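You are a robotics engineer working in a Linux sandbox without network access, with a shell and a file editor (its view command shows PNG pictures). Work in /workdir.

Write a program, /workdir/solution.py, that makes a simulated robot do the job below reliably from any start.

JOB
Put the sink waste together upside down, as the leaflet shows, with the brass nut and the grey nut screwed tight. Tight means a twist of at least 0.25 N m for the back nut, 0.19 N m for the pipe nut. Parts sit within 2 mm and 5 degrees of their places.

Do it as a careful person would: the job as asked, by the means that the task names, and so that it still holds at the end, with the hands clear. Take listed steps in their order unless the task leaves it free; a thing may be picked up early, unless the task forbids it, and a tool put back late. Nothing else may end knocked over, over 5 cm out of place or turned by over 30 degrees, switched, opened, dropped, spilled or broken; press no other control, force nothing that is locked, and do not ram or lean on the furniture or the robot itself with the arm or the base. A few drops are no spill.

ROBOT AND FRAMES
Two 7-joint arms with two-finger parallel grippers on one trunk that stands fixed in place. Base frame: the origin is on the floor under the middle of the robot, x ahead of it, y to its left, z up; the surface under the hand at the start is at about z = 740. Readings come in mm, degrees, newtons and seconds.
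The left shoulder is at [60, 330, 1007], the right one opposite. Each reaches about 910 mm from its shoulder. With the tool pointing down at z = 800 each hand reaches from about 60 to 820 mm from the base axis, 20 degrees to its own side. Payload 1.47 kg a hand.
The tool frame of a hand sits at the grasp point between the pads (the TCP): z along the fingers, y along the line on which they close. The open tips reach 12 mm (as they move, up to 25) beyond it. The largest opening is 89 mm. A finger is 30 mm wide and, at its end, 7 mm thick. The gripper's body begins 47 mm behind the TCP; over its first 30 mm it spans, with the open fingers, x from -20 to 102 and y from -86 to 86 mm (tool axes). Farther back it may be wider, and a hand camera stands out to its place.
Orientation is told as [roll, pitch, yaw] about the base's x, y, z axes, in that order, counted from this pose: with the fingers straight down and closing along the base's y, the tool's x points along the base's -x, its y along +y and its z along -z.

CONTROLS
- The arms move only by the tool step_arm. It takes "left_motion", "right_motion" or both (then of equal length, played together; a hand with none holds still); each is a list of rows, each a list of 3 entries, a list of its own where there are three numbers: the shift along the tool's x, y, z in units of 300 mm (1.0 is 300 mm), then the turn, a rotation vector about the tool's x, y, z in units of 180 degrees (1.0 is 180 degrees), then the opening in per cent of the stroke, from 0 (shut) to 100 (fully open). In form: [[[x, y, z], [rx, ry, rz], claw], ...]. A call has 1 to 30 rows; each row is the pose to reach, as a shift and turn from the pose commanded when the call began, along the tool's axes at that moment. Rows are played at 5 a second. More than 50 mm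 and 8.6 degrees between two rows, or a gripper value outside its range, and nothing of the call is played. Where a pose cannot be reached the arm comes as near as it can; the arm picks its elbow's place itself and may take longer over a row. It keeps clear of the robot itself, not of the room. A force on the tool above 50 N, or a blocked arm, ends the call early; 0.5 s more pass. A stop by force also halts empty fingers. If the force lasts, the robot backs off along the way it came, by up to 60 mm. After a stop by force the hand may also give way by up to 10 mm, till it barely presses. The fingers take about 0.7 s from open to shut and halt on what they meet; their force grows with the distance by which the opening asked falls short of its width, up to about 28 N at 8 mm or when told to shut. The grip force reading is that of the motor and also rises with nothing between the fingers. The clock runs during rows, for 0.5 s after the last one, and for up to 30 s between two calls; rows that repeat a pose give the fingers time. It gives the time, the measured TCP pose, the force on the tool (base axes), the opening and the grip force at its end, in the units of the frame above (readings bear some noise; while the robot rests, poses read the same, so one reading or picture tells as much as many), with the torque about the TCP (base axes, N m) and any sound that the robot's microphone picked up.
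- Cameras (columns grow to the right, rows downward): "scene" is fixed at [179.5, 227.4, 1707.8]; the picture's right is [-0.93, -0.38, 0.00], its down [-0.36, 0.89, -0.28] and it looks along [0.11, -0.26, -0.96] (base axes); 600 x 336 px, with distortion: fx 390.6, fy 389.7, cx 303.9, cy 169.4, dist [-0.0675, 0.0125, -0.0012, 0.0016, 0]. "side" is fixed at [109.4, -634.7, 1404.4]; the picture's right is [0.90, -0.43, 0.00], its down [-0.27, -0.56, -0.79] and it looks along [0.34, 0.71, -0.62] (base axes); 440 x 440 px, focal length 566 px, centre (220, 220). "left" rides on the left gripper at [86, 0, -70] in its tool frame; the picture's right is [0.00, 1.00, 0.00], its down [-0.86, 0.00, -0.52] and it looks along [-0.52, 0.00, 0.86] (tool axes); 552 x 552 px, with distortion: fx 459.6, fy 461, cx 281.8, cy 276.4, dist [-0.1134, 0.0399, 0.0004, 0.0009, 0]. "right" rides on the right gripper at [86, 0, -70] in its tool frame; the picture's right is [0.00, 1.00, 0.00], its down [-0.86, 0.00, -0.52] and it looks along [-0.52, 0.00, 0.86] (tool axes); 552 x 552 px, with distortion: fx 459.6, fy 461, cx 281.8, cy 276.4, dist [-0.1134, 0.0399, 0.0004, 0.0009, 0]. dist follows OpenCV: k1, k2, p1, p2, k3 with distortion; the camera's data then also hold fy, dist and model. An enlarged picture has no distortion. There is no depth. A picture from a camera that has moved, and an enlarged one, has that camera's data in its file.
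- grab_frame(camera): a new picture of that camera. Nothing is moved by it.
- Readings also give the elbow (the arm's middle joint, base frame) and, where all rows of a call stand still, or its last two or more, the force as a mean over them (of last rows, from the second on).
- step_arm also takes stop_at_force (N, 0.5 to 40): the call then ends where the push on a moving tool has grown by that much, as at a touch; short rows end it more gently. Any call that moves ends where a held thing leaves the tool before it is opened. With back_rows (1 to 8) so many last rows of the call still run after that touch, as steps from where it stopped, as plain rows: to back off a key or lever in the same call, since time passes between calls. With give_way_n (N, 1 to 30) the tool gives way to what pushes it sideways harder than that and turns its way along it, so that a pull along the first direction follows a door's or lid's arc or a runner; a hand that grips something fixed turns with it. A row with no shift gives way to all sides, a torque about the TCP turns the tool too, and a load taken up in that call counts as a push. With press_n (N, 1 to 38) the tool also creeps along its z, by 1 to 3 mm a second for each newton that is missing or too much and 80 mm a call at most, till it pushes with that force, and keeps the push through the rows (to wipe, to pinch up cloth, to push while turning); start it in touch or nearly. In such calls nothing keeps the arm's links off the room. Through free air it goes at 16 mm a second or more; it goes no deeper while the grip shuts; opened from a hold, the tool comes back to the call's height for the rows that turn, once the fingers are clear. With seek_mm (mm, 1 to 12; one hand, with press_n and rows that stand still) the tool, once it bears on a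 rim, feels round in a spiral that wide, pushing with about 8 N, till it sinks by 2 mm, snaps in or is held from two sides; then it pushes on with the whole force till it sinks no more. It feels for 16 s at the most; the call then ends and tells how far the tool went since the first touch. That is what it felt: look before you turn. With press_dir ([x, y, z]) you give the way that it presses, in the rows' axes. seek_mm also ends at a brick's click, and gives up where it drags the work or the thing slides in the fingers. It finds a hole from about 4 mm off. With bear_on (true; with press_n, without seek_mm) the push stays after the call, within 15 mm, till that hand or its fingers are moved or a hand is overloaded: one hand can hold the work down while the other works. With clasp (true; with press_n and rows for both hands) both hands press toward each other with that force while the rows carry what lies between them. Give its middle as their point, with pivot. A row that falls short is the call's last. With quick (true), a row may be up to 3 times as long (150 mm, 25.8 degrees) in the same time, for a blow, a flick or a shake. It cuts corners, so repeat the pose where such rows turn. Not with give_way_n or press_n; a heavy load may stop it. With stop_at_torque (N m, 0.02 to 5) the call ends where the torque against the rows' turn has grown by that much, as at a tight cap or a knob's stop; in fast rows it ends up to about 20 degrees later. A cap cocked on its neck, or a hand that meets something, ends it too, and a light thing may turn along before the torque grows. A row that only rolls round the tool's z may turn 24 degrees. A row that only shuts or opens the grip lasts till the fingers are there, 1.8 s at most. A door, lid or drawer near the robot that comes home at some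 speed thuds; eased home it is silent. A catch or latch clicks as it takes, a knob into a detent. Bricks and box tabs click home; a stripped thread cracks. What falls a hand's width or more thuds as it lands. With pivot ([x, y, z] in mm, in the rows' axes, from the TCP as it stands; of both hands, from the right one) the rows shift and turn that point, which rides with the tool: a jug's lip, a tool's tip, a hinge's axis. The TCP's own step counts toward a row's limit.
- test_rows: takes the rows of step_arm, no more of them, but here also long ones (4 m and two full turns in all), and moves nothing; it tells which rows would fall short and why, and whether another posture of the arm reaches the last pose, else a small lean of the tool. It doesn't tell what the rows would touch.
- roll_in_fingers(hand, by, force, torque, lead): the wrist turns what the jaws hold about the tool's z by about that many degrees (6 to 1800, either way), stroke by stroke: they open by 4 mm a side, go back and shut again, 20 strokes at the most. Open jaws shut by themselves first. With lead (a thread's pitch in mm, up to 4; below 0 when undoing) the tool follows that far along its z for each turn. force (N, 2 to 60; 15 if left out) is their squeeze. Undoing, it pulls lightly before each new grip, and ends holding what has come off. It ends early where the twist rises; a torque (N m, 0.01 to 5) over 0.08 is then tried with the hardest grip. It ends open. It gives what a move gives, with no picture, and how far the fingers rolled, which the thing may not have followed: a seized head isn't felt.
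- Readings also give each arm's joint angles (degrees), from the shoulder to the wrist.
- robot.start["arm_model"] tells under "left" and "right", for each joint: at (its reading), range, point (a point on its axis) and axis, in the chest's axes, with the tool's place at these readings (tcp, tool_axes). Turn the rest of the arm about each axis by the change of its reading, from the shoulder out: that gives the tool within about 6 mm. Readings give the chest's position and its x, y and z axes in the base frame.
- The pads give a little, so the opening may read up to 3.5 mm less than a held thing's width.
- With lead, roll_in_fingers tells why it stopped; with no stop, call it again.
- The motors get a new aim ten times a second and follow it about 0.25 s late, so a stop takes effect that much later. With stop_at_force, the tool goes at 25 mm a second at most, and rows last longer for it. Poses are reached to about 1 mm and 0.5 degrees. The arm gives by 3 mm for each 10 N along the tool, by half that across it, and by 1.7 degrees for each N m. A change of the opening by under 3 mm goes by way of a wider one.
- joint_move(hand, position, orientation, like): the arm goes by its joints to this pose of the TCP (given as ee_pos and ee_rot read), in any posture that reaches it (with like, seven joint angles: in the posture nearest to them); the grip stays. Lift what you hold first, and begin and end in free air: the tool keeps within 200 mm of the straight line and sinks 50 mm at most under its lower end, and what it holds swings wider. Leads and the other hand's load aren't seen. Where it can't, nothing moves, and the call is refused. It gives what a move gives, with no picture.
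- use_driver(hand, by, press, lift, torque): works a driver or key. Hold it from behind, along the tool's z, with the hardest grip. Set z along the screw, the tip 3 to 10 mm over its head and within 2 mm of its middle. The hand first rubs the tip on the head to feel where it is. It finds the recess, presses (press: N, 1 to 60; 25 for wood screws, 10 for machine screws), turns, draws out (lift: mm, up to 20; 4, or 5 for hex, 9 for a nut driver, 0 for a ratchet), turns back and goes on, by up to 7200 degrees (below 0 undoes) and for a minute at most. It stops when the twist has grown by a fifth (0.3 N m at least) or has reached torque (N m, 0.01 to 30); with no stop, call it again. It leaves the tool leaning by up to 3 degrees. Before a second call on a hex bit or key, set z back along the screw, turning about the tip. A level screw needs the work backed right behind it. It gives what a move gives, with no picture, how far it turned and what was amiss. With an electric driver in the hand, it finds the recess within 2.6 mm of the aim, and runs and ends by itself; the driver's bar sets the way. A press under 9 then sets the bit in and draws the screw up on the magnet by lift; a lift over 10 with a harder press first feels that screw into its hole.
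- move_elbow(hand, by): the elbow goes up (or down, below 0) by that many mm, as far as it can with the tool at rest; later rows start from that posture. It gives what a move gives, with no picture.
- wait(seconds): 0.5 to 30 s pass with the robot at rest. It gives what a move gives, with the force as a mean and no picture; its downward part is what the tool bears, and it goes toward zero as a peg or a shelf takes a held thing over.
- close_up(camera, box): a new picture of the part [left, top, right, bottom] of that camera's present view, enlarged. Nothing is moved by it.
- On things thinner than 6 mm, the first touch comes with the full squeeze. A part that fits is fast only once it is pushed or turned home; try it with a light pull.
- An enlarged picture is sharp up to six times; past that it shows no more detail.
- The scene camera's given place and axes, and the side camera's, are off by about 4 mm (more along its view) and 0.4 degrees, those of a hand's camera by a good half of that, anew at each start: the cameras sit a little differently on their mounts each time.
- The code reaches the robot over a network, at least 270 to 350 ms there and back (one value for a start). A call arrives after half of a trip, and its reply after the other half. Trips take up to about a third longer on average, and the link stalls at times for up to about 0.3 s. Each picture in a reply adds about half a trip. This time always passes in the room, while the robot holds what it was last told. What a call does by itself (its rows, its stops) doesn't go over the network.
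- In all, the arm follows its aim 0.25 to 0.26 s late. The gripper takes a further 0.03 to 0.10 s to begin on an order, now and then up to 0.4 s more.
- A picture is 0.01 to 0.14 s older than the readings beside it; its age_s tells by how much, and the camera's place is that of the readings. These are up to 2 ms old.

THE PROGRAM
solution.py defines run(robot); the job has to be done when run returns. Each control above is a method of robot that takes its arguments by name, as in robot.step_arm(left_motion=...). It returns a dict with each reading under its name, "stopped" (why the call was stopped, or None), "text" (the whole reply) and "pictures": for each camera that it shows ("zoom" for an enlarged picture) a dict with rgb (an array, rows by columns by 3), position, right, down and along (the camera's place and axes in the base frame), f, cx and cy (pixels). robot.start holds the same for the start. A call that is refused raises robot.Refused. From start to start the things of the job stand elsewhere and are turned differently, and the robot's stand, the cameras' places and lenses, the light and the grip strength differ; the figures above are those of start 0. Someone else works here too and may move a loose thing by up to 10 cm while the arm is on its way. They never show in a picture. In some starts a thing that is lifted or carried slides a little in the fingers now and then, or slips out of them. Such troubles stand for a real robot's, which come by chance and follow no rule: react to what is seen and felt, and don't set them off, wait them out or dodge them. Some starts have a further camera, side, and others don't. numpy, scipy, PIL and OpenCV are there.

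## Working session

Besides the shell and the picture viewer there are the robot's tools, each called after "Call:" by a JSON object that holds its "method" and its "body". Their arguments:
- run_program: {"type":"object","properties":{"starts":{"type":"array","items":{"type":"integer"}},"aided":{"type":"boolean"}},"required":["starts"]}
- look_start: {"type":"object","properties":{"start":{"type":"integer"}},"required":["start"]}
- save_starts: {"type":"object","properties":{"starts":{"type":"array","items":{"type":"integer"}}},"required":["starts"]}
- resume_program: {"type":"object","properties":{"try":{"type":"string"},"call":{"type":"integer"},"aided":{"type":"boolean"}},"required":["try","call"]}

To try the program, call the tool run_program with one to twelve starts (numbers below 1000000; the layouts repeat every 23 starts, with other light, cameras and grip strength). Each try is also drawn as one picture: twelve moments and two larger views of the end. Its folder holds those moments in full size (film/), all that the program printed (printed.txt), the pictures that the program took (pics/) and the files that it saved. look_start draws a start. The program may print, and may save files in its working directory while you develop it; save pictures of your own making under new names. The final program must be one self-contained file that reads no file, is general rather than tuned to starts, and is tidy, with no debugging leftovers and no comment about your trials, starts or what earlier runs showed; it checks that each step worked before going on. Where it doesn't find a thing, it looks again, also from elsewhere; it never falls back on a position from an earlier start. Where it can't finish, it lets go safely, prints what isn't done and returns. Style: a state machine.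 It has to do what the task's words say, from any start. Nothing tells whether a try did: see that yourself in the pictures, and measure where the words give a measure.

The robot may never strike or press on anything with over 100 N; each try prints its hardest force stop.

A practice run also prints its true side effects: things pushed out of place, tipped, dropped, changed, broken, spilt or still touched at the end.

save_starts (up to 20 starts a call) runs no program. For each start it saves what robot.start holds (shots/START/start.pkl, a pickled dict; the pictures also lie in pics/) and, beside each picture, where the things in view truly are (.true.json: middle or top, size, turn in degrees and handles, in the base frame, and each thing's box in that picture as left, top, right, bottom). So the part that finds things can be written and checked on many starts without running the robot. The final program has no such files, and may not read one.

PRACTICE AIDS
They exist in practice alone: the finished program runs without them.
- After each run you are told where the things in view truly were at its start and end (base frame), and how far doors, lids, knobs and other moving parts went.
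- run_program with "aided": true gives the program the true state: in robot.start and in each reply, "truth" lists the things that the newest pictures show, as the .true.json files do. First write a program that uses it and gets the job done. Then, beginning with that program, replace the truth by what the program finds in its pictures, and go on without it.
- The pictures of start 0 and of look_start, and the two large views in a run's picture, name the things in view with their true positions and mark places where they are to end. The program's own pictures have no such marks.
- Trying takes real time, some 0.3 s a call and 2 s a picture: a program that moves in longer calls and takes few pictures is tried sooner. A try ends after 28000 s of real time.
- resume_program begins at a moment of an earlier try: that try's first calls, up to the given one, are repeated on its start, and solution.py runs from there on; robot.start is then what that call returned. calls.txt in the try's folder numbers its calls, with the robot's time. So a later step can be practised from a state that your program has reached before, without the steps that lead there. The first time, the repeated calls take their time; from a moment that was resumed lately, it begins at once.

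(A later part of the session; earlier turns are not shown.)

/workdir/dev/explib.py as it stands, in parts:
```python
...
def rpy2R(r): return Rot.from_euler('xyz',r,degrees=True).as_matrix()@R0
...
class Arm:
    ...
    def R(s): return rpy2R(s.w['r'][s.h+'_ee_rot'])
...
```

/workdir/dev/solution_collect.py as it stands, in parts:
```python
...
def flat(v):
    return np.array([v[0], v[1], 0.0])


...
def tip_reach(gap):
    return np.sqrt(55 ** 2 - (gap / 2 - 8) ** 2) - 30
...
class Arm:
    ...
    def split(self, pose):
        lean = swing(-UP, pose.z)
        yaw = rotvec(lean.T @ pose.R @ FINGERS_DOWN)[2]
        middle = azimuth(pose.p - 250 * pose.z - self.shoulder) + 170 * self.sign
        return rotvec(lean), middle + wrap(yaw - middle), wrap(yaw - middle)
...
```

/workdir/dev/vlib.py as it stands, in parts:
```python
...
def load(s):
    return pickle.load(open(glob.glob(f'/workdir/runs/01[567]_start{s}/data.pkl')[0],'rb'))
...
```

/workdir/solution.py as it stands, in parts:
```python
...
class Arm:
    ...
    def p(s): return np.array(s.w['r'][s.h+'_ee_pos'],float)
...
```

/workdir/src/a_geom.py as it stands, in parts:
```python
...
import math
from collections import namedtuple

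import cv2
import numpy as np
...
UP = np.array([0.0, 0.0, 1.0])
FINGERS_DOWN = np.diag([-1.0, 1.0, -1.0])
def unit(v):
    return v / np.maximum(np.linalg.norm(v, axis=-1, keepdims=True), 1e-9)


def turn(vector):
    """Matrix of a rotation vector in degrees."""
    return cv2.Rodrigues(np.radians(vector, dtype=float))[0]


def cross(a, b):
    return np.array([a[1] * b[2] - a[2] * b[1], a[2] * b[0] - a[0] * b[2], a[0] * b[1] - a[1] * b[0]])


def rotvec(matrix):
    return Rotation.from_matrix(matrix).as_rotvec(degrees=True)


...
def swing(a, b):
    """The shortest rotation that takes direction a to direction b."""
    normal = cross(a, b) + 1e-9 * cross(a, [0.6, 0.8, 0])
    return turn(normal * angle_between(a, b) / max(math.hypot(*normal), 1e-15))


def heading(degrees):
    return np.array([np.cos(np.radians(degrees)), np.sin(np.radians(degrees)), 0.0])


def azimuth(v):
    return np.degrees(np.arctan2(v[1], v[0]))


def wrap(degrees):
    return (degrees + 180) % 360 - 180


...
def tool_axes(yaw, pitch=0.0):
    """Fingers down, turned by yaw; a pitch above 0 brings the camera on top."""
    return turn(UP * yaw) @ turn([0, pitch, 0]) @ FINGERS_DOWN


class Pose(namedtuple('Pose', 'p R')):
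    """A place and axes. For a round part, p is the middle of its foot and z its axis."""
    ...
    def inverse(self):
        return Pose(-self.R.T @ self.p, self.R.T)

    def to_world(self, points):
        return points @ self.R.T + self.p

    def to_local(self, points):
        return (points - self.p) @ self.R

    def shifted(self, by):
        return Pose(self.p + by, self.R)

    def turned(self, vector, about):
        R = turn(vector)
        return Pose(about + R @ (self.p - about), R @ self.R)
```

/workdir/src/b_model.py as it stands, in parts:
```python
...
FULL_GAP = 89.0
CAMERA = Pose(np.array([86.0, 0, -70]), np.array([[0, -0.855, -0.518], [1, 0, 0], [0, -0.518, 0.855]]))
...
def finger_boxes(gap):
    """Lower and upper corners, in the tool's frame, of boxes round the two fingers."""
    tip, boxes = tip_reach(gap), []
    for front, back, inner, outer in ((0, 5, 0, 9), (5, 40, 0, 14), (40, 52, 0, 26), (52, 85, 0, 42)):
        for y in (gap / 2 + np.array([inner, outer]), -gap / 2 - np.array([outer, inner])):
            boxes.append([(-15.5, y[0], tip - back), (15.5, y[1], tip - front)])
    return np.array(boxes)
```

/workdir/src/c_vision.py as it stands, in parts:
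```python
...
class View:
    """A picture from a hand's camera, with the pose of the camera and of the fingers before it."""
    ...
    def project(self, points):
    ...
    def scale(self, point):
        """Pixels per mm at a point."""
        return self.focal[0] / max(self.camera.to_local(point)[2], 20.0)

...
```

```bash
cd /workdir; cut -c1-175 runs/019_start0/printed.txt | sed -n 1,40p; sed -n 262,275p runs/019_start0/calls.txt
```

```text
   TRUE sink waste [377.0, -27.0, 771.0] -168.0 0 [748.0, 794.0]
   TRUE collar seal [378.0, -27.0, 794.0] 45.0 0 [787.0, 802.0]
   TRUE tail pipe [374.0, -183.0, 795.0] 45.0 0 [748.0, 843.0]
   TRUE pipe nut [480.0, -29.0, 761.0] 148.0 0 [748.0, 774.0]
   TRUE trap nut [247.0, -183.0, 750.0] -47.0 0 [740.0, 760.0]
   TRUE cone seal [322.0, 90.0, 755.0] 125.0 0 [748.0, 762.0]
step_arm {} t 480.9 [329.8, -419.9, 1060.4] [0.2, 0.2, -60.1] F [-0.4, 1.1, 0.1] T [0.0, -0.02, 0.03] gap 88.5 0.1 stopped None []
     err [-0.2  0.1  0.4] [ 0.3 -0.1 -0.1]
   TRUE tail pipe [374.0, -183.0, 795.0] 45.0 0 [748.0, 843.0]
step_arm {} t 482.5 [377.3, -27.8, 960.9] [-0.3, 0.0, 60.1] F [1.6, 0.2, 0.8] T [-0.03, 0.04, 0.0] gap 88.8 0.1 stopped None []
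     err [ 0.8 -0.3  0.9] [-0.1 -0.2  0.1]
step_arm {} t 484.6 [376.8, -122.6, 959.6] [-0.3, 0.1, 22.6] F [0.0, -0.2, 0.6] T [-0.04, 0.01, 0.0] gap 47.7 0.1 stopped None []
     err [ 2.8 60.4 -0.4] [-0.3  0.  22.6]
step_arm {} t 485.6 [376.0, -123.4, 958.9] [-0.4, 0.1, 22.7] F [-0.1, 0.1, -0.1] T [-0.01, -0.02, -0.03] gap 47.7 0.1 stopped None []
     err [ 2.  59.6 96.5] [-0.4  0.  22.7]
step_arm {} t 487.0 [375.9, -124.7, 950.7] [-0.8, 0.0, 21.2] F [-0.9, 0.8, -0.5] T [-0.06, -0.03, 0.03] gap 47.7 0.0 stopped None []
     err [  1.9  58.3 113.3] [-0.8 -0.1 21.2]
step_arm {} t 488.0 [377.3, -125.6, 948.9] [-0.8, 0.0, 21.2] F [0.9, -0.5, -1.5] T [0.02, 0.01, -0.01] gap 47.7 0.1 stopped None []
     err [  3.3  57.4 111.5] [-0.8 -0.1 21.2]
step_arm {} t 489.9 [377.2, -125.5, 948.8] [-0.8, 0.0, 20.7] F [0.3, -0.5, 0.7] T [-0.02, -0.01, 0.01] gap 0.0 22.6 stopped None []
step_arm {} t 490.9 [377.2, -125.5, 948.8] [-0.8, 0.0, 20.7] F [0.2, 0.0, 0.1] T [0.01, -0.01, 0.04] gap 0.0 22.8 stopped None []
     err [  3.2  57.5 -41.2] [-0.8 -0.1 20.7]
step_arm {} t 492.7 [376.2, -26.5, 989.6] [-0.2, 0.1, 0.2] F [-0.8, -0.9, 0.1] T [0.02, -0.01, 0.01] gap 0.0 22.7 stopped None []
     err [-0.8  0.5 -0.4] [-0.2  0.1  0.2]
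step_arm {} t 494.8 [375.5, -27.3, 898.3] [-0.1, 0.1, 0.3] F [0.2, -0.3, -0.2] T [0.0, 0.03, 0.01] gap 0.0 22.1 stopped None []
     err [-1.5 -0.3  0.9] [-0.1  0.1  0.3]
step_arm {} t 496.2 [377.7, -27.4, 897.1] [0.1, -0.4, -0.2] F [0.4, -0.2, 0.1] T [-0.02, -0.01, 0.02] gap 0.0 22.6 stopped None []
     err [ 0.7 -0.4 -0.3] [ 0.1 -0.4 -0.2]
   TRUE tail pipe [374.0, -183.0, 795.0] 45.0 0 [748.0, 843.0]
   TRUE sink waste [377.0, -27.0, 771.0] -168.0 0 [748.0, 794.0]
step_arm {} t 498.9 [381.8, 128.6, 897.2] [0.1, -0.4, -0.2] F [-0.3, -0.4, 0.2] T [0.02, 0.0, 0.01] gap 0.0 22.3 stopped None []
     err [1.1 0.  0.1] [0. 0. 0.]
   TRUE tail pipe [374.0, -183.0, 795.0] 45.0 0 [748.0, 843.0]
   TRUE sink waste [377.0, -27.0, 771.0] -168.0 0 [748.0, 794.0]
step_arm {} t 501.4 [381.7, 128.7, 895.1] [0.1, -0.4, -0.2] F [0.8, -0.6, 0.0] T [0.01, 0.01, 0.01] gap 0.0 22.5 stopped None []
step_arm {} t 503.1 [381.9, 128.9, 893.0] [0.1, -0.4, -0.2] F [0.0, 0.7, -0.2] T [0.0, -0.03, 0.0] gap 0.0 22.5 stopped None []
step_arm {} t 504.9 [382.2, 128.7, 890.5] [0.1, -0.4, -0.2] F [-0.4, 0.1, 0.2] T [0.05, -0.01, -0.03] gap 0.0 22.8 stopped None []
step_arm {} t 506.5 [382.4, 128.7, 889.4] [0.1, -0.4, -0.2] F [0.1, 0.4, 0.3] T [-0.02, -0.01, -0.03] gap 0.0 22.3 stopped None []
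step_arm {} t 508.2 [382.8, 128.4, 886.9] [0.1, -0.4, -0.2] F [-0.4, 0.7, 0.0] T [-0.01, 0.0, 0.07] gap 0.0 22.8 stopped None []
step_arm {} t 509.8 [382.3, 128.3, 884.7] [0.1, -0.4, -0.2] F [-0.1, -0.7, 0.0] T [-0.01, 0.0, -0.04] gap 0.0 23.1 stopped None []
262 477.9 s wait
263 478.3 s grab_frame
264 480.9 s step_arm
265 481.3 s grab_frame
266 482.5 s step_arm
267 484.6 s step_arm
268 485.6 s step_arm
269 487.0 s step_arm
270 488.0 s step_arm
271 489.9 s step_arm
272 490.9 s step_arm
273 492.7 s step_arm
274 494.8 s step_arm
275 496.2 s step_arm
```

View /workdir/runs/019_start0/film.png

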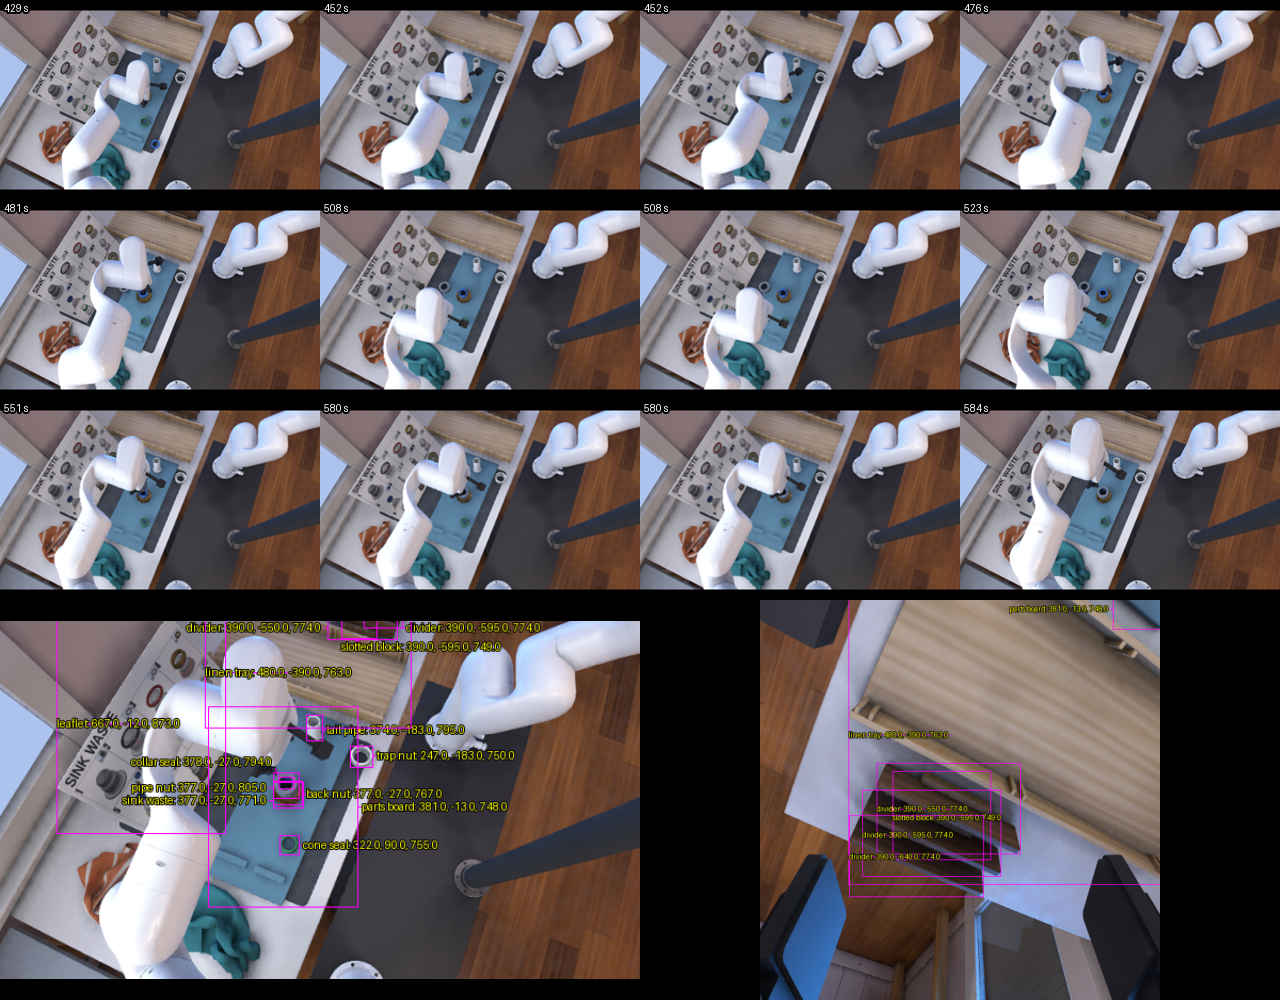

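```bash
cd /workdir; cat > dev/e4.py <<'EOF'
def run(robot):
    print(robot.start['text'])
    w={'r':robot.wait(seconds=0.5)}
    print(w['r']['text'])
    L=Arm(robot,'left',w)
    for tgt,yaw in (([374,-183,960],0),([374,-183,960],23),([374,-183,860],23),([374,-183,860],60),([300,-183,860],60),([450,-183,860],60),([374,-140,860],23)):
        d=L.R.T@(np.array(tgt)-L.p); rv=Rot.from_matrix(L.R.T@rpy2R([0,0,yaw])).as_rotvec(degrees=True)
        r=robot.test_rows(left_motion=[[list(d*k/5/300),list(rv*k/5/180),100] for k in range(1,6)])
        print(tgt,yaw,r['text'])
EOF
cat dev/explib.py dev/e4.py > solution.py; python3 - <<'EOF'
import pickle,json
s=pickle.load(open('/workdir/shots/0/start.pkl','rb'))
print(json.dumps(s['arm_model']['left']));print(json.dumps(s['arm_model']['right']))
print([k for k in s])
EOF
```

```text
{"at": [82.35, -41.5, -47.09, 123.88, -29.13, 87.5, -135.08], "range": [[-175.0, 175.0], [-116.0, 118.0], [-175.0, 175.0], [-3.0, 181.0], [-175.0, 175.0], [-95.0, 178.0], [-175.0, 175.0]], "point": [[60.0, 330.0, 0.0], [60.0, 330.0, 0.0], [34.1, 522.4, 219.4], [75.8, 501.0, 243.1], [347.0, 284.3, 296.1], [347.0, 284.3, 296.1], [401.0, 230.7, 199.1]], "axis": [[0.0, 0.0, -1.0], [0.9911, 0.1332, 0.0], [0.0883, -0.6567, -0.7489], [0.6017, 0.6343, -0.4853], [-0.7082, 0.7047, 0.043], [0.7054, 0.7088, 0.0012], [-0.0013, -0.0004, 1.0]], "slides": [false, false, false, false, false, false, false], "tcp": [401.2, 230.8, 49.3], "tool_axes": [[-1.0, -0.001, -0.0013], [-0.001, 1.0, 0.0004], [0.0013, 0.0004, -1.0]]}
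{"at": [47.35, -17.64, -10.08, 117.74, -3.09, 79.66, -141.72], "range": [[-175.0, 175.0], [-116.0, 118.0], [-175.0, 175.0], [-3.0, 181.0], [-175.0, 175.0], [-95.0, 178.0], [-175.0, 175.0]], "point": [[60.0, -330.0, 0.0], [60.0, -330.0, 0.0], [-0.1, -395.3, 279.2], [40.0, -365.3, 294.9], [317.9, -151.1, 309.5], [317.9, -151.1, 309.5], [377.5, -104.0, 212.5]], "axis": [[0.0, 0.0, 1.0], [-0.7356, 0.6775, 0.0], [-0.2053, -0.2229, 0.953], [-0.6113, 0.7897, 0.053], [0.772, 0.6097, -0.1796], [-0.6198, 0.7848, 0.0], [0.0, 0.0, -1.0]], "slides": [false, false, false, false, false, false, false], "tcp": [377.5, -104.0, 62.7], "tool_axes": [[-1.0, -0.0003, 0.0], [-0.0003, 1.0, 0.0], [0.0, 0.0, -1.0]]}
['stopped', 'text', 't', 'left_ee_pos', 'left_ee_rot', 'left_contact_force', 'left_wrist_torque', 'left_finger_gap', 'left_grasp_force', 'left_joint angles', 'left_elbow', 'right_ee_pos', 'right_ee_rot', 'right_contact_force', 'right_wrist_torque', 'right_finger_gap', 'right_grasp_force', 'right_joint angles', 'right_elbow', 'chest position', 'chest axes', 'pictures', 'arm_model']
```

Call:
{"method": "resume_program", "body": {"try": "019_start0", "call": 267, "aided": true}}

```text
start 0: the program ran to its end; ended at 489 s after 8 calls; force stops 0; side effects: none; picture: runs/020_start0/film.png
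truly, at the start (base frame, mm): rubber washer middle [430.0, 175.0, 758.0], turned -90.0 degrees; fibre washer middle [335.0, 175.0, 758.0], turned -90.0 degrees; collar seal middle [236.0, 165.0, 747.0], turned 45.0 degrees; tail pipe middle [373.0, -180.0, 795.0], turned 45.0 degrees; trap nut middle [247.0, -183.0, 750.0], turned -47.0 degrees; cone seal middle [321.0, 93.0, 755.0], turned 125.0 degrees; back nut middle [425.0, 87.0, 755.0], turned -90.0 degrees; pipe nut middle [479.0, -26.0, 761.0], turned 149.0 degrees; teal cloth middle [383.0, 334.0, 758.0]; sink waste middle [380.0, -10.0, 771.0], turned -90.0 degrees; parts board middle [380.0, -10.0, 748.0], turned -90.0 degrees; leaflet middle [667.0, -12.0, 873.0], turned -91.0 degrees; orange towel middle [624.0, 346.0, 760.0]; linen tray middle [480.0, -390.0, 763.0], turned -90.0 degrees
truly, at the end (base frame, mm): rubber washer middle [377.0, -27.0, 753.0], turned -170.0 degrees; fibre washer middle [378.0, -27.0, 758.0], turned -172.0 degrees; collar seal middle [378.0, -27.0, 794.0], turned 45.0 degrees; tail pipe middle [374.0, -183.0, 795.0], turned 45.0 degrees; trap nut middle [247.0, -183.0, 750.0], turned -47.0 degrees; cone seal middle [322.0, 90.0, 755.0], turned 125.0 degrees; back nut middle [377.0, -27.0, 767.0], turned -174.0 degrees; pipe nut middle [480.0, -29.0, 761.0], turned 148.0 degrees; sink waste middle [377.0, -27.0, 771.0], turned -168.0 degrees; parts board middle [381.0, -13.0, 748.0], turned -90.0 degrees; divider middle [390.0, -550.0, 774.0], turned 0.0 degrees; leaflet middle [667.0, -12.0, 873.0], turned -91.0 degrees; divider middle [390.0, -595.0, 774.0], turned 0.0 degrees; linen tray middle [480.0, -390.0, 763.0], turned -90.0 degrees; slotted block middle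 [390.0, -595.0, 749.0], turned 0.0 degrees; divider middle [390.0, -640.0, 774.0], turned 0.0 degrees
ght_finger_gap: 88.5
right_grasp_force: 0.1
right_joint angles: [14.2, -42.5, -22.4, 134.3, -14.8, 86.1, -121.6]
right_elbow: [-88.6, -387.6, 1256.0]
left joints allow a turn about the tool's z of: [110.0, -240.0]
chest position: [0.0, -0.0, 1007.0]
chest axes: [[1.0, -0.0001, 0.0], [0.0001, 1.0, 0.0], [0.0, 0.0, 1.0]]
t: 485.9
left_ee_pos: [376.2, -122.3, 959.7]
left_ee_rot: [-0.3, 0.0, 22.6]
left_contact_force: [0.2, 0.2, 0.3]
left_mean force: [-0.09, -0.07, 0.11]
left_wrist_torque: [0.0, -0.01, 0.02]
left_finger_gap: 47.6
left_grasp_force: 0.1
left_joint angles: [175.3, -51.5, -92.7, 94.4, -51.8, 84.8, -70.2]
left_elbow: [292.9, 294.1, 1188.9]
right_ee_pos: [330.0, -420.2, 1060.4]
right_ee_rot: [0.1, 0.2, -60.0]
right_contact_force: [1.0, 0.0, 0.1]
right_mean force: [-0.5, -0.22, -0.18]
right_wrist_torque: [-0.01, -0.03, 0.02]
right_finger_gap: 88.5
right_grasp_force: 0.1
right_joint angles: [14.2, -42.5, -22.4, 134.3, -14.7, 86.1, -121.6]
right_elbow: [-88.6, -387.6, 1256.0]
chest position: [0.0, -0.0, 1007.0]
chest axes: [[1.0, 0.0, 0.0], [0.0, 1.0, 0.0], [0.0, 0.0, 1.0]]
[374, -183, 960] 0 left hand would fall short: row 1, 2, 3, 4, 5 (row 1: joint 1 at its end (1 is at the shoulder); short by 12.0 mm and 4.0 degrees; another posture of the arm reaches the last pose)
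[374, -183, 960] 23 left hand would fall short: row 1, 2, 3, 4, 5 (row 1: joint 1 at its end (1 is at the shoulder); short by 12.0 mm and 0.0 degrees; another posture of the arm reaches the last pose)
[374, -183, 860] 23 left hand would fall short: row 1, 2, 3, 4, 5 (row 1: joint 1 at its end (1 is at the shoulder); short by 22.0 mm and 0.0 degrees; another posture of the arm reaches the last pose)
[374, -183, 860] 60 left hand would fall short: row 1, 2, 3, 4, 5 (row 1: joint 1 at its end (1 is at the shoulder); short by 22.0 mm and 7.0 degrees; another posture of the arm reaches the last pose)
[300, -183, 860] 60 left hand would fall short: row 1, 2, 3, 4, 5 (row 1: joint 1 at its end (1 is at the shoulder); short by 25.0 mm and 6.0 degrees; another posture of the arm reaches the last pose)
[450, -183, 860] 60 left hand would fall short: row 1, 2, 3, 4, 5 (row 1: joint 1 at its end (1 is at the shoulder); short by 26.0 mm and 7.0 degrees; another posture of the arm reaches the last pose)
[374, -140, 860] 23 left hand would fall short: row 1, 2, 3, 4, 5 (row 1: joint 1 at its end (1 is at the shoulder); short by 11.0 mm and 0.0 degrees; another posture of the arm reaches the last pose)
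```

```bash
cd /workdir; python3 - <<'EOF'
s=open('src/a_geom.py').read()
s=s.replace('''        return Pose(about + R @ (self.p - about), R @ self.R)
''','''        return Pose(about + R @ (self.p - about), R @ self.R)

    def towards(self, other, shift, angle):
        """The straight way to the other pose, in steps no longer than these."""
        way, spin = other.p - self.p, rotvec(other.R @ self.R.T)
        count = int(max(np.linalg.norm(way) / shift, np.linalg.norm(spin) / angle)) + 1
        return [Pose(self.p + way * k, turn(spin * k) @ self.R) for k in np.arange(1, count + 1) / count]


IDENTITY = Pose(np.zeros(3), np.eye(3))
''')
open('src/a_geom.py','w').write(s)
s=open('src/b_model.py').read()
s=s.replace('''    return np.array(boxes)

''','''    return np.array(boxes)


def box_skin(low, high, spacing):
    """Points on the faces of a box."""
    grid = np.stack(np.meshgrid(*(np.linspace(a, b, int((b - a) / spacing) + 2) for a, b in zip(low, high))), -1)
    return grid[((grid == low) | (grid == high)).any(-1)]


HAND_BODY = np.vstack([
    box_skin((-22, -50, -60), (22, 50, -48), 12), box_skin((-26, -50, -90), (26, 50, -60), 18),
    box_skin((-52, -16, -120), (-25, 16, -84), 18), box_skin((25, -10, -105), (80, 10, -85), 18),
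    box_skin((79, -14, -98), (107, 14, -68), 15),
    [heading(a) * (40 if z < 160 else 52) - UP * z for a in range(0, 360, 30) for z in range(100, 301, 25)]])


@lru_cache(maxsize=None)
def hand_skin(gap):
    """Points on the hand and the wrist, in the tool's frame."""
    return np.vstack([HAND_BODY] + [box_skin(low, high, 11) for low, high in finger_boxes(gap)])

''')
open('src/b_model.py','w').write(s)
s=open('src/a_geom.py').read()
s=s.replace('from collections import namedtuple\n','from collections import namedtuple\nfrom functools import lru_cache\n')
open('src/a_geom.py','w').write(s)
EOF
cat > src/d_arm.py <<'EOF'

# ---------------------------------------------------------------- the arms

GIVE = np.array([0.15, 0.15, 0.3])


class Trouble(Exception):
    """A step did not work."""


class Chain:
    """The joints of an arm: tells which poses it reaches, and in what posture."""

    def __init__(self, model, chest):
        self.at, self.limits = np.array(model['at']), np.array(model['range'])
        self.points = chest.to_world(np.array(model['point']))
        self.axes = unit(np.array(model['axis']) @ chest.R.T)
        self.tool = chest @ Pose(np.array(model['tcp']), np.array(model['tool_axes']).T)
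        self.shoulder = self.points[0]

    def forward(self, joints):
        """The tool's pose, and a point on each joint's axis and its direction."""
        moved, points, axes = IDENTITY, [], []
        for point, axis, angle in zip(self.points, self.axes, joints - self.at):
            points.append(moved.to_world(point))
            axes.append(moved.R @ axis)
            moved = moved @ IDENTITY.turned(axis * angle, point)
        return moved @ self.tool, np.array(points), np.array(axes)

    def posture(self, pose):
        """Joint angles for the pose with the elbow upright, or None if the arm would be near an end."""
        facing = azimuth(pose.p - 250 * pose.z - self.shoulder)
        joints = np.array([facing * self.axes[0][2], 0, 0, 100, 0, 95, 0])
        tool, _, axes = self.forward(joints)
        joints[6] = rotvec(swing(pose.z, tool.z) @ pose.R @ tool.R.T) @ axes[6]
        for _ in range(15):
            tool, points, axes = self.forward(joints)
            miss = np.r_[pose.p - tool.p, 200 * np.radians(rotvec(pose.R @ tool.R.T))]
            if np.abs(miss).max() < 1:
                joints = wrap(joints)
                spare = min((joints - self.limits[:, 0]).min(), (self.limits[:, 1] - joints).min())
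                stretch = np.linalg.norm(points[4] - self.shoulder)
                return joints if spare > 20 and joints[5] > 15 and 230 < stretch < 635 else None
            jacobian = np.c_[np.cross(axes, tool.p - points), 200 * axes].T * [1, 1, 0, 1, 1, 1, 1]
            step = np.degrees(jacobian.T @ np.linalg.solve(jacobian @ jacobian.T + 50 * np.eye(6), miss))
            joints = joints + step * min(1, 30 / np.abs(step).max())
        return None


class Link:
    """The robot and the newest readings that it gave."""

    def __init__(self, robot):
        self.robot, self.readings = robot, robot.start

    def call(self, control, **arguments):
        """Runs a control and tells whether it was stopped."""
        try:
            self.readings = getattr(self.robot, control)(**arguments)
        except self.robot.Refused as refusal:
            raise Trouble(f'{control} was refused: {refusal}') from None
        return bool(self.readings['stopped'])


class Arm:
    """One arm with its hand and its camera."""

    def __init__(self, link, side):
        start = link.robot.start
        self.link, self.side, self.sign = link, side, 1 if side == 'left' else -1
        chest = Pose(np.array(start['chest position']), np.array(start['chest axes']).T)
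        self.chain = Chain(start['arm_model'][side], chest)
        self.opening, self.mount = FULL_GAP, IDENTITY
        self.lens = View(start['pictures'][side], self.pose, self.gap, IDENTITY)

    def read(self, name):
        return np.array(self.link.readings[f'{self.side}_{name}'], float)

    @property
    def pose(self):
        axes = Rotation.from_euler('xyz', self.read('ee_rot'), degrees=True).as_matrix() @ FINGERS_DOWN
        return Pose(self.read('ee_pos'), axes)

    @property
    def gap(self):
        return float(self.read('finger_gap'))

    @property
    def force(self):
        return self.read('mean force' if f'{self.side}_mean force' in self.link.readings else 'contact_force')

    def give(self, force):
        """How far the arm yields to a force."""
        return self.pose.R @ (GIVE * (force @ self.pose.R))

    def follow(self, poses, origin=None, rest=2, **limits):
        """Plays poses as rows, counted from the origin. Tells whether the arm was stopped."""
        origin, poses = origin or self.pose, poses + poses[-1:] * rest
        for k in range(0, len(poses), 18):
            steps = [origin.inverse() @ pose for pose in poses[k:k + 18]]
            rows = [[list(step.p / 300), list(rotvec(step.R) / 180), 100 * min(self.opening / FULL_GAP, 1)]
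                    for step in steps]
            if self.link.call('step_arm', **{self.side + '_motion': rows}, **limits):
                return True
            origin = origin @ steps[-1]
        return False

    def move(self, *targets, step=40, **limits):
        """Goes through the targets on straight lines. Tells whether the arm was stopped."""
        poses = [self.pose]
        for target in targets:
            poses += poses[-1].towards(target, step, 8)
        return self.follow(poses[1:], **limits)

    def settle(self, target, within=0.5):
        """Corrects what is left of the way to a target nearby."""
        for _ in range(3):
            miss = target.inverse() @ self.pose
            if np.linalg.norm(miss.p) < within and np.linalg.norm(rotvec(miss.R)) < 1:
                return
            self.move(target, step=20)
        if np.linalg.norm(target.p - self.pose.p) > 5:
            raise Trouble(f'the {self.side} arm does not get to its place')

    def jump(self, target):
        """Goes by the joints, which also sets the elbow upright again."""
        joints = self.chain.posture(target)
        if joints is None:
            raise Trouble(f'the {self.side} arm does not reach its place')
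        angles = Rotation.from_matrix(target.R @ FINGERS_DOWN).as_euler('xyz', degrees=True)
        if self.link.call('joint_move', hand=self.side, position=list(target.p), orientation=list(angles),
                          like=list(joints)):
            raise Trouble(f'the {self.side} arm was stopped on its way')

    def open(self, opening):
        self.opening = opening
        self.follow([self.pose], rest=3)

    def bear(self, newtons):
        """Presses straight down with that force, and with none sideways."""
        for _ in range(4):
            excess = self.force - UP * newtons
            if np.abs(excess).max() < 1.5:
                return
            self.follow(self.pose.towards(self.pose.shifted(self.give(excess)), 3, 8), rest=3)

    def aimed(self, point, axes, distance, aside=0):
        """The tool's pose, with these axes, from which the camera looks at a point."""
        return Pose(point - axes @ CAMERA.to_world(np.array([aside, 0, distance])), axes)

    def look(self, point=None, radius=0):
        """A picture: of the whole view, or enlarged round a point."""
        if point is None:
            picture = self.link.robot.grab_frame(camera=self.side)['pictures'][self.side]
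        else:
            point = self.lens.hand.to_world(self.pose.to_local(point))
            size = np.array(self.lens.rgb.shape[1::-1]) - 1
            half = min(radius * self.lens.scale(point), size.min() / 2)
            middle = np.clip(self.lens.project(point), half, size - half)
            box = [int(edge) for edge in np.r_[middle - half, middle + half]]
            picture = self.link.robot.close_up(camera=self.side, box=box)['pictures']['zoom']
        return View(picture, self.pose, self.gap, self.mount)
EOF
cat > dev/t6.py <<'EOF'
import glob,pickle,time
exec(''.join(open(f).read() for f in sorted(glob.glob('/workdir/src/[a-d]_*.py'))))
np.set_printoptions(precision=1,suppress=True,linewidth=200)
class R: start=pickle.load(open('/workdir/shots/0/start.pkl','rb'))
link=Link(R)
for s in ('left','right'):
    a=Arm(link,s)
    print(a.chain.forward(np.array([175.3, -51.5, -92.7, 94.4, -51.8, 84.8, -70.2] if s=='left' else [14.2, -42.5, -22.4, 134.3, -14.7, 86.1, -121.6]))[0].p)
    for P in ([380,-10,820],[580,-110,820],[230,200,790],[380,90,820]):
        for pitch in (0,45,75,90):
            t=time.time()
            out=[a.chain.posture(Pose(np.array(P,float),tool_axes(y,pitch))) for y in range(-180,180,15)]
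            print(s,P,pitch,''.join('.' if q is None else '#' for q in out),'%.3f'%((time.time()-t)/24),[q for q in out if q is not None][:1])
print(len(hand_skin(60)))
EOF
python3 dev/t6.py
```

```text
[ 377.3 -122.3  960. ]
left [380, -10, 820] 0 ########...############# 0.006 [array([ 46.7,  12.3,   0. , 128.4,   0. ,  39.3,  46.7])]
left [380, -10, 820] 45 ######......########..## 0.006 [array([ 57.3,   9.1,   0. , 140.4, -87. ,  36.5, 134.1])]
left [380, -10, 820] 75 ..#####.....#####....... 0.010 [array([ 75.2,  34.5,   0. , 118.2, -69.7,  83.3, 153.5])]
left [380, -10, 820] 90 ...###.......###........ 0.011 [array([ 76.1,  52.5,   0. ,  97. , -62.5, 105.2, 153.2])]
left [580, -110, 820] 0 ########...############# 0.007 [array([40.3, 52. ,  0. , 63.9,  0. , 64.2, 40.2])]
left [580, -110, 820] 45 ####............####...# 0.012 [array([ 45.4,  38.3,   0. ,  97.8, -75.1,  31.3, 108.4])]
left [580, -110, 820] 75 ###.............####.... 0.013 [array([  53.2,   43.4,    0. ,  102. , -113.1,   57.2,  147.3])]
left [580, -110, 820] 90 .##..............##..... 0.014 [array([  59.7,   57.8,    0. ,   87.2, -102.6,   81.3,  145.9])]
left [230, 200, 790] 0 ........................ 0.005 []
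left [230, 200, 790] 45 ........................ 0.007 []
left [230, 200, 790] 75 ........................ 0.006 []
left [230, 200, 790] 90 ........................ 0.006 []
left [380, 90, 820] 0 ########....############ 0.005 [array([ 36.9,   1.5,   0. , 142.5,   0. ,  36. ,  36.9])]
left [380, 90, 820] 45 ######........#######..# 0.006 [array([  45.6,   -2.8,    0. ,  154.9, -101.9,   31.1,  139.7])]
left [380, 90, 820] 75 ........................ 0.007 []
left [380, 90, 820] 90 ........................ 0.007 []
[ 330.  -420.1 1060.5]
right [380, -10, 820] 0 ##############...####### 0.004 [array([ 45. ,  10. ,   0. , 131.6,  -0. ,  38.4,  45. ])]
right [380, -10, 820] 45 ###.########.......##### 0.008 [array([ 55.4,   6.6,   0. , 143.7, -89.5,  35.5, 135.1])]
right [380, -10, 820] 75 .........####.....####.. 0.010 [array([  17.1,   39.4,    0. ,  109. ,   58.6,   90.9, -152.4])]
right [380, -10, 820] 90 ..........##.......##... 0.011 [array([  17.7,   58.1,    0. ,   85.7,   53.8,  113.4, -151.5])]
right [580, -110, 820] 0 ############....######## 0.004 [array([ 22.9,  27.9,   0. , 104.7,  -0. ,  47.4,  22.9])]
right [580, -110, 820] 45 #..########......####### 0.009 [array([  23. ,   20.4,    0. ,  124. , -113.1,   17.4,  130.8])]
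right [580, -110, 820] 75 .....####..........####. 0.010 [array([   2. ,   33.8,    0. ,  119.7,   98.5,   68.8, -152.8])]
right [580, -110, 820] 90 ......###..........###.. 0.011 [array([  -3.2,   50. ,    0. ,  102.4,   87.2,   91.5, -152.5])]
right [230, 200, 790] 0 ################...##### 0.004 [array([ 72.2,  29.6,   0. , 107.6,  -0. ,  42.7,  72.2])]
right [230, 200, 790] 45 ####..########......#### 0.008 [array([ 86.2,  33. ,   0. , 109.5, -60.8,  53.9, 131.2])]
right [230, 200, 790] 75 ##.......####.........## 0.011 [array([ 96. ,  46.8,   0. , 102.1, -77.1,  80.3, 148.5])]
right [230, 200, 790] 90 #.........##..........## 0.012 [array([ 98.8,  56.5,   0. ,  95.8, -82.2,  94.1, 152.6])]
right [380, 90, 820] 0 ##############....###### 0.005 [array([ 52.7,  21.9,   0. , 114.1,  -0. ,  44. ,  52.7])]
right [380, 90, 820] 45 ###..#########....###### 0.006 [array([ 63.6,  19. ,   0. , 126.6, -77.5,  40.5, 128.7])]
right [380, 90, 820] 75 ........####........#### 0.011 [array([  27.7,   36.7,    0. ,  114.5,   80.7,   78. , -150.5])]
right [380, 90, 820] 90 .........##..........##. 0.012 [array([  25. ,   54.2,    0. ,   94. ,   72.7,  100.2, -149.7])]
782
```

```bash
cd /workdir; sed -i 's/spare > 20 and joints\[5\] > 15 and 230 < stretch < 635/spare > 15 and joints[5] > 15 and stretch < 635/' src/d_arm.py
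cat > dev/dbg.py <<'EOF'

np.set_printoptions(precision=1,suppress=True,linewidth=220)
from PIL import Image
_call=Link.call
def call(self,control,**kw):
    st=_call(self,control,**kw); r=self.readings
    h=kw.get('hand') or ('left' if 'left_motion' in kw else 'right')
    n=len(kw.get(h+'_motion',[]))
    print(f"   {h[0]} {control[:5]}{n} t{r['t']}",r[h+'_ee_pos'],r[h+'_ee_rot'],'F',r.get(h+'_mean force',r[h+'_contact_force']),'T',r[h+'_wrist_torque'],'g',r[h+'_finger_gap'],'q',[int(q) for q in r[h+'_joint angles']],r['stopped'] or '',[l for l in r['text'].split('\n') if 'ound' in l or 'short' in l] or '')
    return st
Link.call=call
def truth(robot,names=(),cams=('scene',)):
    T={}
    for c in cams: T.update({t['name']:t for t in robot.grab_frame(camera=c)['truth']})
    for n in names:
        if n in T: print('   TRUE',n,T[n]['centre'],T[n].get('yaw'),T[n].get('tilt'),T[n].get('foot_top_z'))
    return T
EOF
cat > dev/e5.py <<'EOF'
ALL=['sink waste','collar seal','tail pipe','pipe nut','trap nut','cone seal']
def place(robot,a,part,yaw,foot,top,low):
    T=truth(robot,[part.name],('scene','side')); t=T[part.name]
    g=2*part.grip_radius; off=part.grip_height+tip_reach(g); R=tool_axes(yaw)
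    G=Pose(np.r_[t['centre'][:2],t['foot_top_z'][0]+off],R)
    a.opening=g+16; a.move(Pose(np.r_[a.pose.p[:2],980],a.pose.R))
    a.jump(Pose(np.r_[G.p[:2],980],R)); a.move(G.shifted(UP*25)); a.settle(G.shifted(UP*25)); a.move(G,step=10); a.settle(G)
    a.open(0)
    W=np.array(truth(robot,[],(a.side,'scene'))['sink waste']['centre'],float)
    A=Pose(np.r_[W[:2],top+8+off],R)
    a.move(Pose(np.r_[G.p[:2],max(A.p[2],G.p[2]+110)],R),Pose(np.r_[A.p[:2],max(A.p[2],G.p[2]+110)],R),A); a.settle(A)
    T=truth(robot,[part.name,'sink waste','tail pipe'],(a.side,))
    A=a.pose.shifted(flat(np.array(T['sink waste' if part is PIPE else 'tail pipe']['centre'])-T[part.name]['centre'])); a.settle(A)
    z=top+8
    while z>low:
        z=max(low,z-(4 if z>top-26 else 15))
        if a.move(Pose(np.r_[A.p[:2],z+off],R),step=2,stop_at_force=8): break
    truth(robot,[part.name,'tail pipe'],(a.side,))
    a.open(g+14); truth(robot,[part.name,'tail pipe'],(a.side,))
    a.move(Pose(np.r_[A.p[:2],960],R)); truth(robot,ALL,(a.side,))
def run(robot):
    link=Link(robot); robot.start['arm_model']=MODEL; robot.start['pictures']={s:robot.grab_frame(camera=s)['pictures'][s] for s in ('left','right')}
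    L,Rr=Arm(link,'left'),Arm(link,'right')
    L.jump(Pose(np.array([330,400,1050.]),tool_axes(90)))
    place(robot,Rr,PIPE,-90,795,802,793)
    place(robot,Rr,PIPE_NUT,180,792,890,805)
EOF
python3 - <<'EOF'
import pickle
s=pickle.load(open('/workdir/shots/0/start.pkl','rb'))
open('/workdir/dev/model0.py','w').write('MODEL='+repr(s['arm_model'])+'\n')
EOF
cat src/[a-d]_*.py dev/dbg.py dev/model0.py dev/e5.py > solution.py
```

```text
(no output)
```

Call:
{"method": "resume_program", "body": {"try": "019_start0", "call": 267, "aided": true}}

```text
start 0: the program ran to its end; ended at 587 s after 66 calls; force stops 0; side effects: none; picture: runs/021_start0/film.png
truly, at the start (base frame, mm): rubber washer middle [430.0, 175.0, 758.0], turned -90.0 degrees; fibre washer middle [335.0, 175.0, 758.0], turned -90.0 degrees; collar seal middle [236.0, 165.0, 747.0], turned 45.0 degrees; tail pipe middle [373.0, -180.0, 795.0], turned 45.0 degrees; trap nut middle [247.0, -183.0, 750.0], turned -47.0 degrees; cone seal middle [321.0, 93.0, 755.0], turned 125.0 degrees; back nut middle [425.0, 87.0, 755.0], turned -90.0 degrees; pipe nut middle [479.0, -26.0, 761.0], turned 149.0 degrees; teal cloth middle [383.0, 334.0, 758.0]; sink waste middle [380.0, -10.0, 771.0], turned -90.0 degrees; parts board middle [380.0, -10.0, 748.0], turned -90.0 degrees; leaflet middle [667.0, -12.0, 873.0], turned -91.0 degrees; orange towel middle [624.0, 346.0, 760.0]; linen tray middle [480.0, -390.0, 763.0], turned -90.0 degrees
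truly, at the end (base frame, mm): rubber washer middle [377.0, -27.0, 753.0], turned -170.0 degrees; fibre washer middle [378.0, -27.0, 758.0], turned -172.0 degrees; collar seal middle [377.0, -27.0, 794.0], turned 45.0 degrees; tail pipe middle [378.0, -27.0, 843.0], turned 45.0 degrees; trap nut middle [247.0, -183.0, 750.0], turned -47.0 degrees; cone seal middle [322.0, 90.0, 755.0], turned 125.0 degrees; back nut middle [377.0, -26.0, 767.0], turned -174.0 degrees; pipe nut middle [377.0, -26.0, 805.0], turned 146.0 degrees; sink waste middle [377.0, -26.0, 771.0], turned -168.0 degrees; parts board middle [381.0, -13.0, 748.0], turned -90.0 degrees; teal cloth middle [383.0, 334.0, 758.0]; leaflet middle [667.0, -12.0, 873.0], turned -91.0 degrees; orange towel middle [624.0, 346.0, 760.0]; linen tray middle [480.0, -390.0, 763.0], turned -90.0 degrees
43]  
   r step_4 t559.9 [377.3, -26.7, 926.6] [0.1, 0.1, 179.9] F [0.15, -0.41, -0.25] T [0.01, -0.03, -0.04] g 52.8 q [37, -3, 6, 127, 0, 55, 43]  
   r step_5 t561.8 [378.1, -27.1, 921.1] [0.0, -0.4, 179.9] F [0.13, 0.17, -0.4] T [-0.04, -0.01, -0.02] g 52.8 q [36, -2, 6, 127, 0, 55, 43]  
   r step_4 t563.5 [377.9, -26.9, 918.2] [-0.2, 0.1, 180.0] F [-0.32, -0.26, 0.07] T [0.01, 0.02, -0.02] g 52.8 q [37, -2, 6, 128, 0, 54, 43]  
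   r step_5 t565.4 [377.3, -26.2, 913.6] [-0.2, 0.1, 179.9] F [-0.15, 0.04, -0.29] T [-0.04, -0.02, 0.0] g 52.8 q [37, -2, 6, 128, 0, 53, 43]  
   r step_4 t567.0 [377.9, -26.9, 909.6] [0.4, -0.2, -179.6] F [-0.35, -0.08, -0.02] T [0.01, -0.02, -0.04] g 52.8 q [37, -1, 6, 128, 0, 53, 43]  
   r step_4 t568.6 [377.9, -27.1, 905.8] [-0.2, 0.1, 179.9] F [0.12, 0.39, -0.18] T [-0.04, 0.01, 0.01] g 52.8 q [36, -1, 6, 129, 0, 51, 43]  
   r step_5 t570.5 [377.8, -27.2, 902.3] [-0.2, 0.1, 179.9] F [0.02, -0.29, -0.11] T [-0.02, 0.0, 0.0] g 52.8 q [36, -1, 6, 129, 0, 51, 43]  
   r step_10 t573.3 [377.4, -26.3, 886.5] [0.3, -0.2, 179.9] F [-0.04, -0.17, -0.25] T [-0.02, 0.03, 0.0] g 52.8 q [36, 0, 6, 130, 0, 49, 44]  
   r step_10 t576.2 [378.0, -26.8, 871.6] [0.3, -0.2, 179.9] F [-0.06, -0.27, -0.15] T [0.03, -0.01, 0.0] g 52.8 q [36, 2, 6, 131, 0, 46, 44]  
   r step_10 t579.0 [377.8, -26.8, 857.2] [-0.4, 0.1, -179.6] F [-0.21, 0.1, -0.35] T [-0.02, 0.02, 0.0] g 52.8 q [36, 3, 6, 133, 0, 43, 43]  
   r step_9 t581.6 [378.6, -26.3, 844.6] [0.0, 0.3, 179.9] F [0.17, -0.03, -0.08] T [0.01, -0.03, 0.01] g 52.8 q [36, 4, 7, 133, -1, 41, 44]  
   TRUE pipe nut [378.0, -26.0, 818.0] 148.0 0 [805.0, 831.0]
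   TRUE tail pipe [378.0, -27.0, 843.0] 45.0 0 [796.0, 891.0]
   r step_4 t584.0 [378.3, -26.2, 844.8] [0.2, 0.0, 179.9] F [0.16, -0.28, -0.02] T [-0.01, -0.03, 0.0] g 67.2 q [36, 5, 7, 133, -1, 42, 44]  
   TRUE pipe nut [377.0, -26.0, 805.0] 146.0 0 [792.0, 818.0]
   TRUE tail pipe [378.0, -27.0, 843.0] 45.0 0 [796.0, 891.0]
   r step_5 t586.4 [377.3, -26.7, 959.4] [0.2, 0.0, 179.9] F [-0.44, -0.1, 0.25] T [0.02, -0.02, -0.01] g 67.2 q [36, -5, 7, 124, 0, 61, 43]  
   TRUE sink waste [377.0, -26.0, 771.0] -168.0 0 [748.0, 794.0]
   TRUE collar seal [377.0, -27.0, 794.0] 45.0 0 [787.0, 802.0]
   TRUE tail pipe [378.0, -27.0, 843.0] 45.0 0 [796.0, 891.0]
   TRUE pipe nut [377.0, -26.0, 805.0] 146.0 0 [792.0, 818.0]
   TRUE trap nut [247.0, -183.0, 750.0] -47.0 0 [740.0, 760.0]
   TRUE cone seal [322.0, 90.0, 755.0] 125.0 0 [748.0, 762.0]
```

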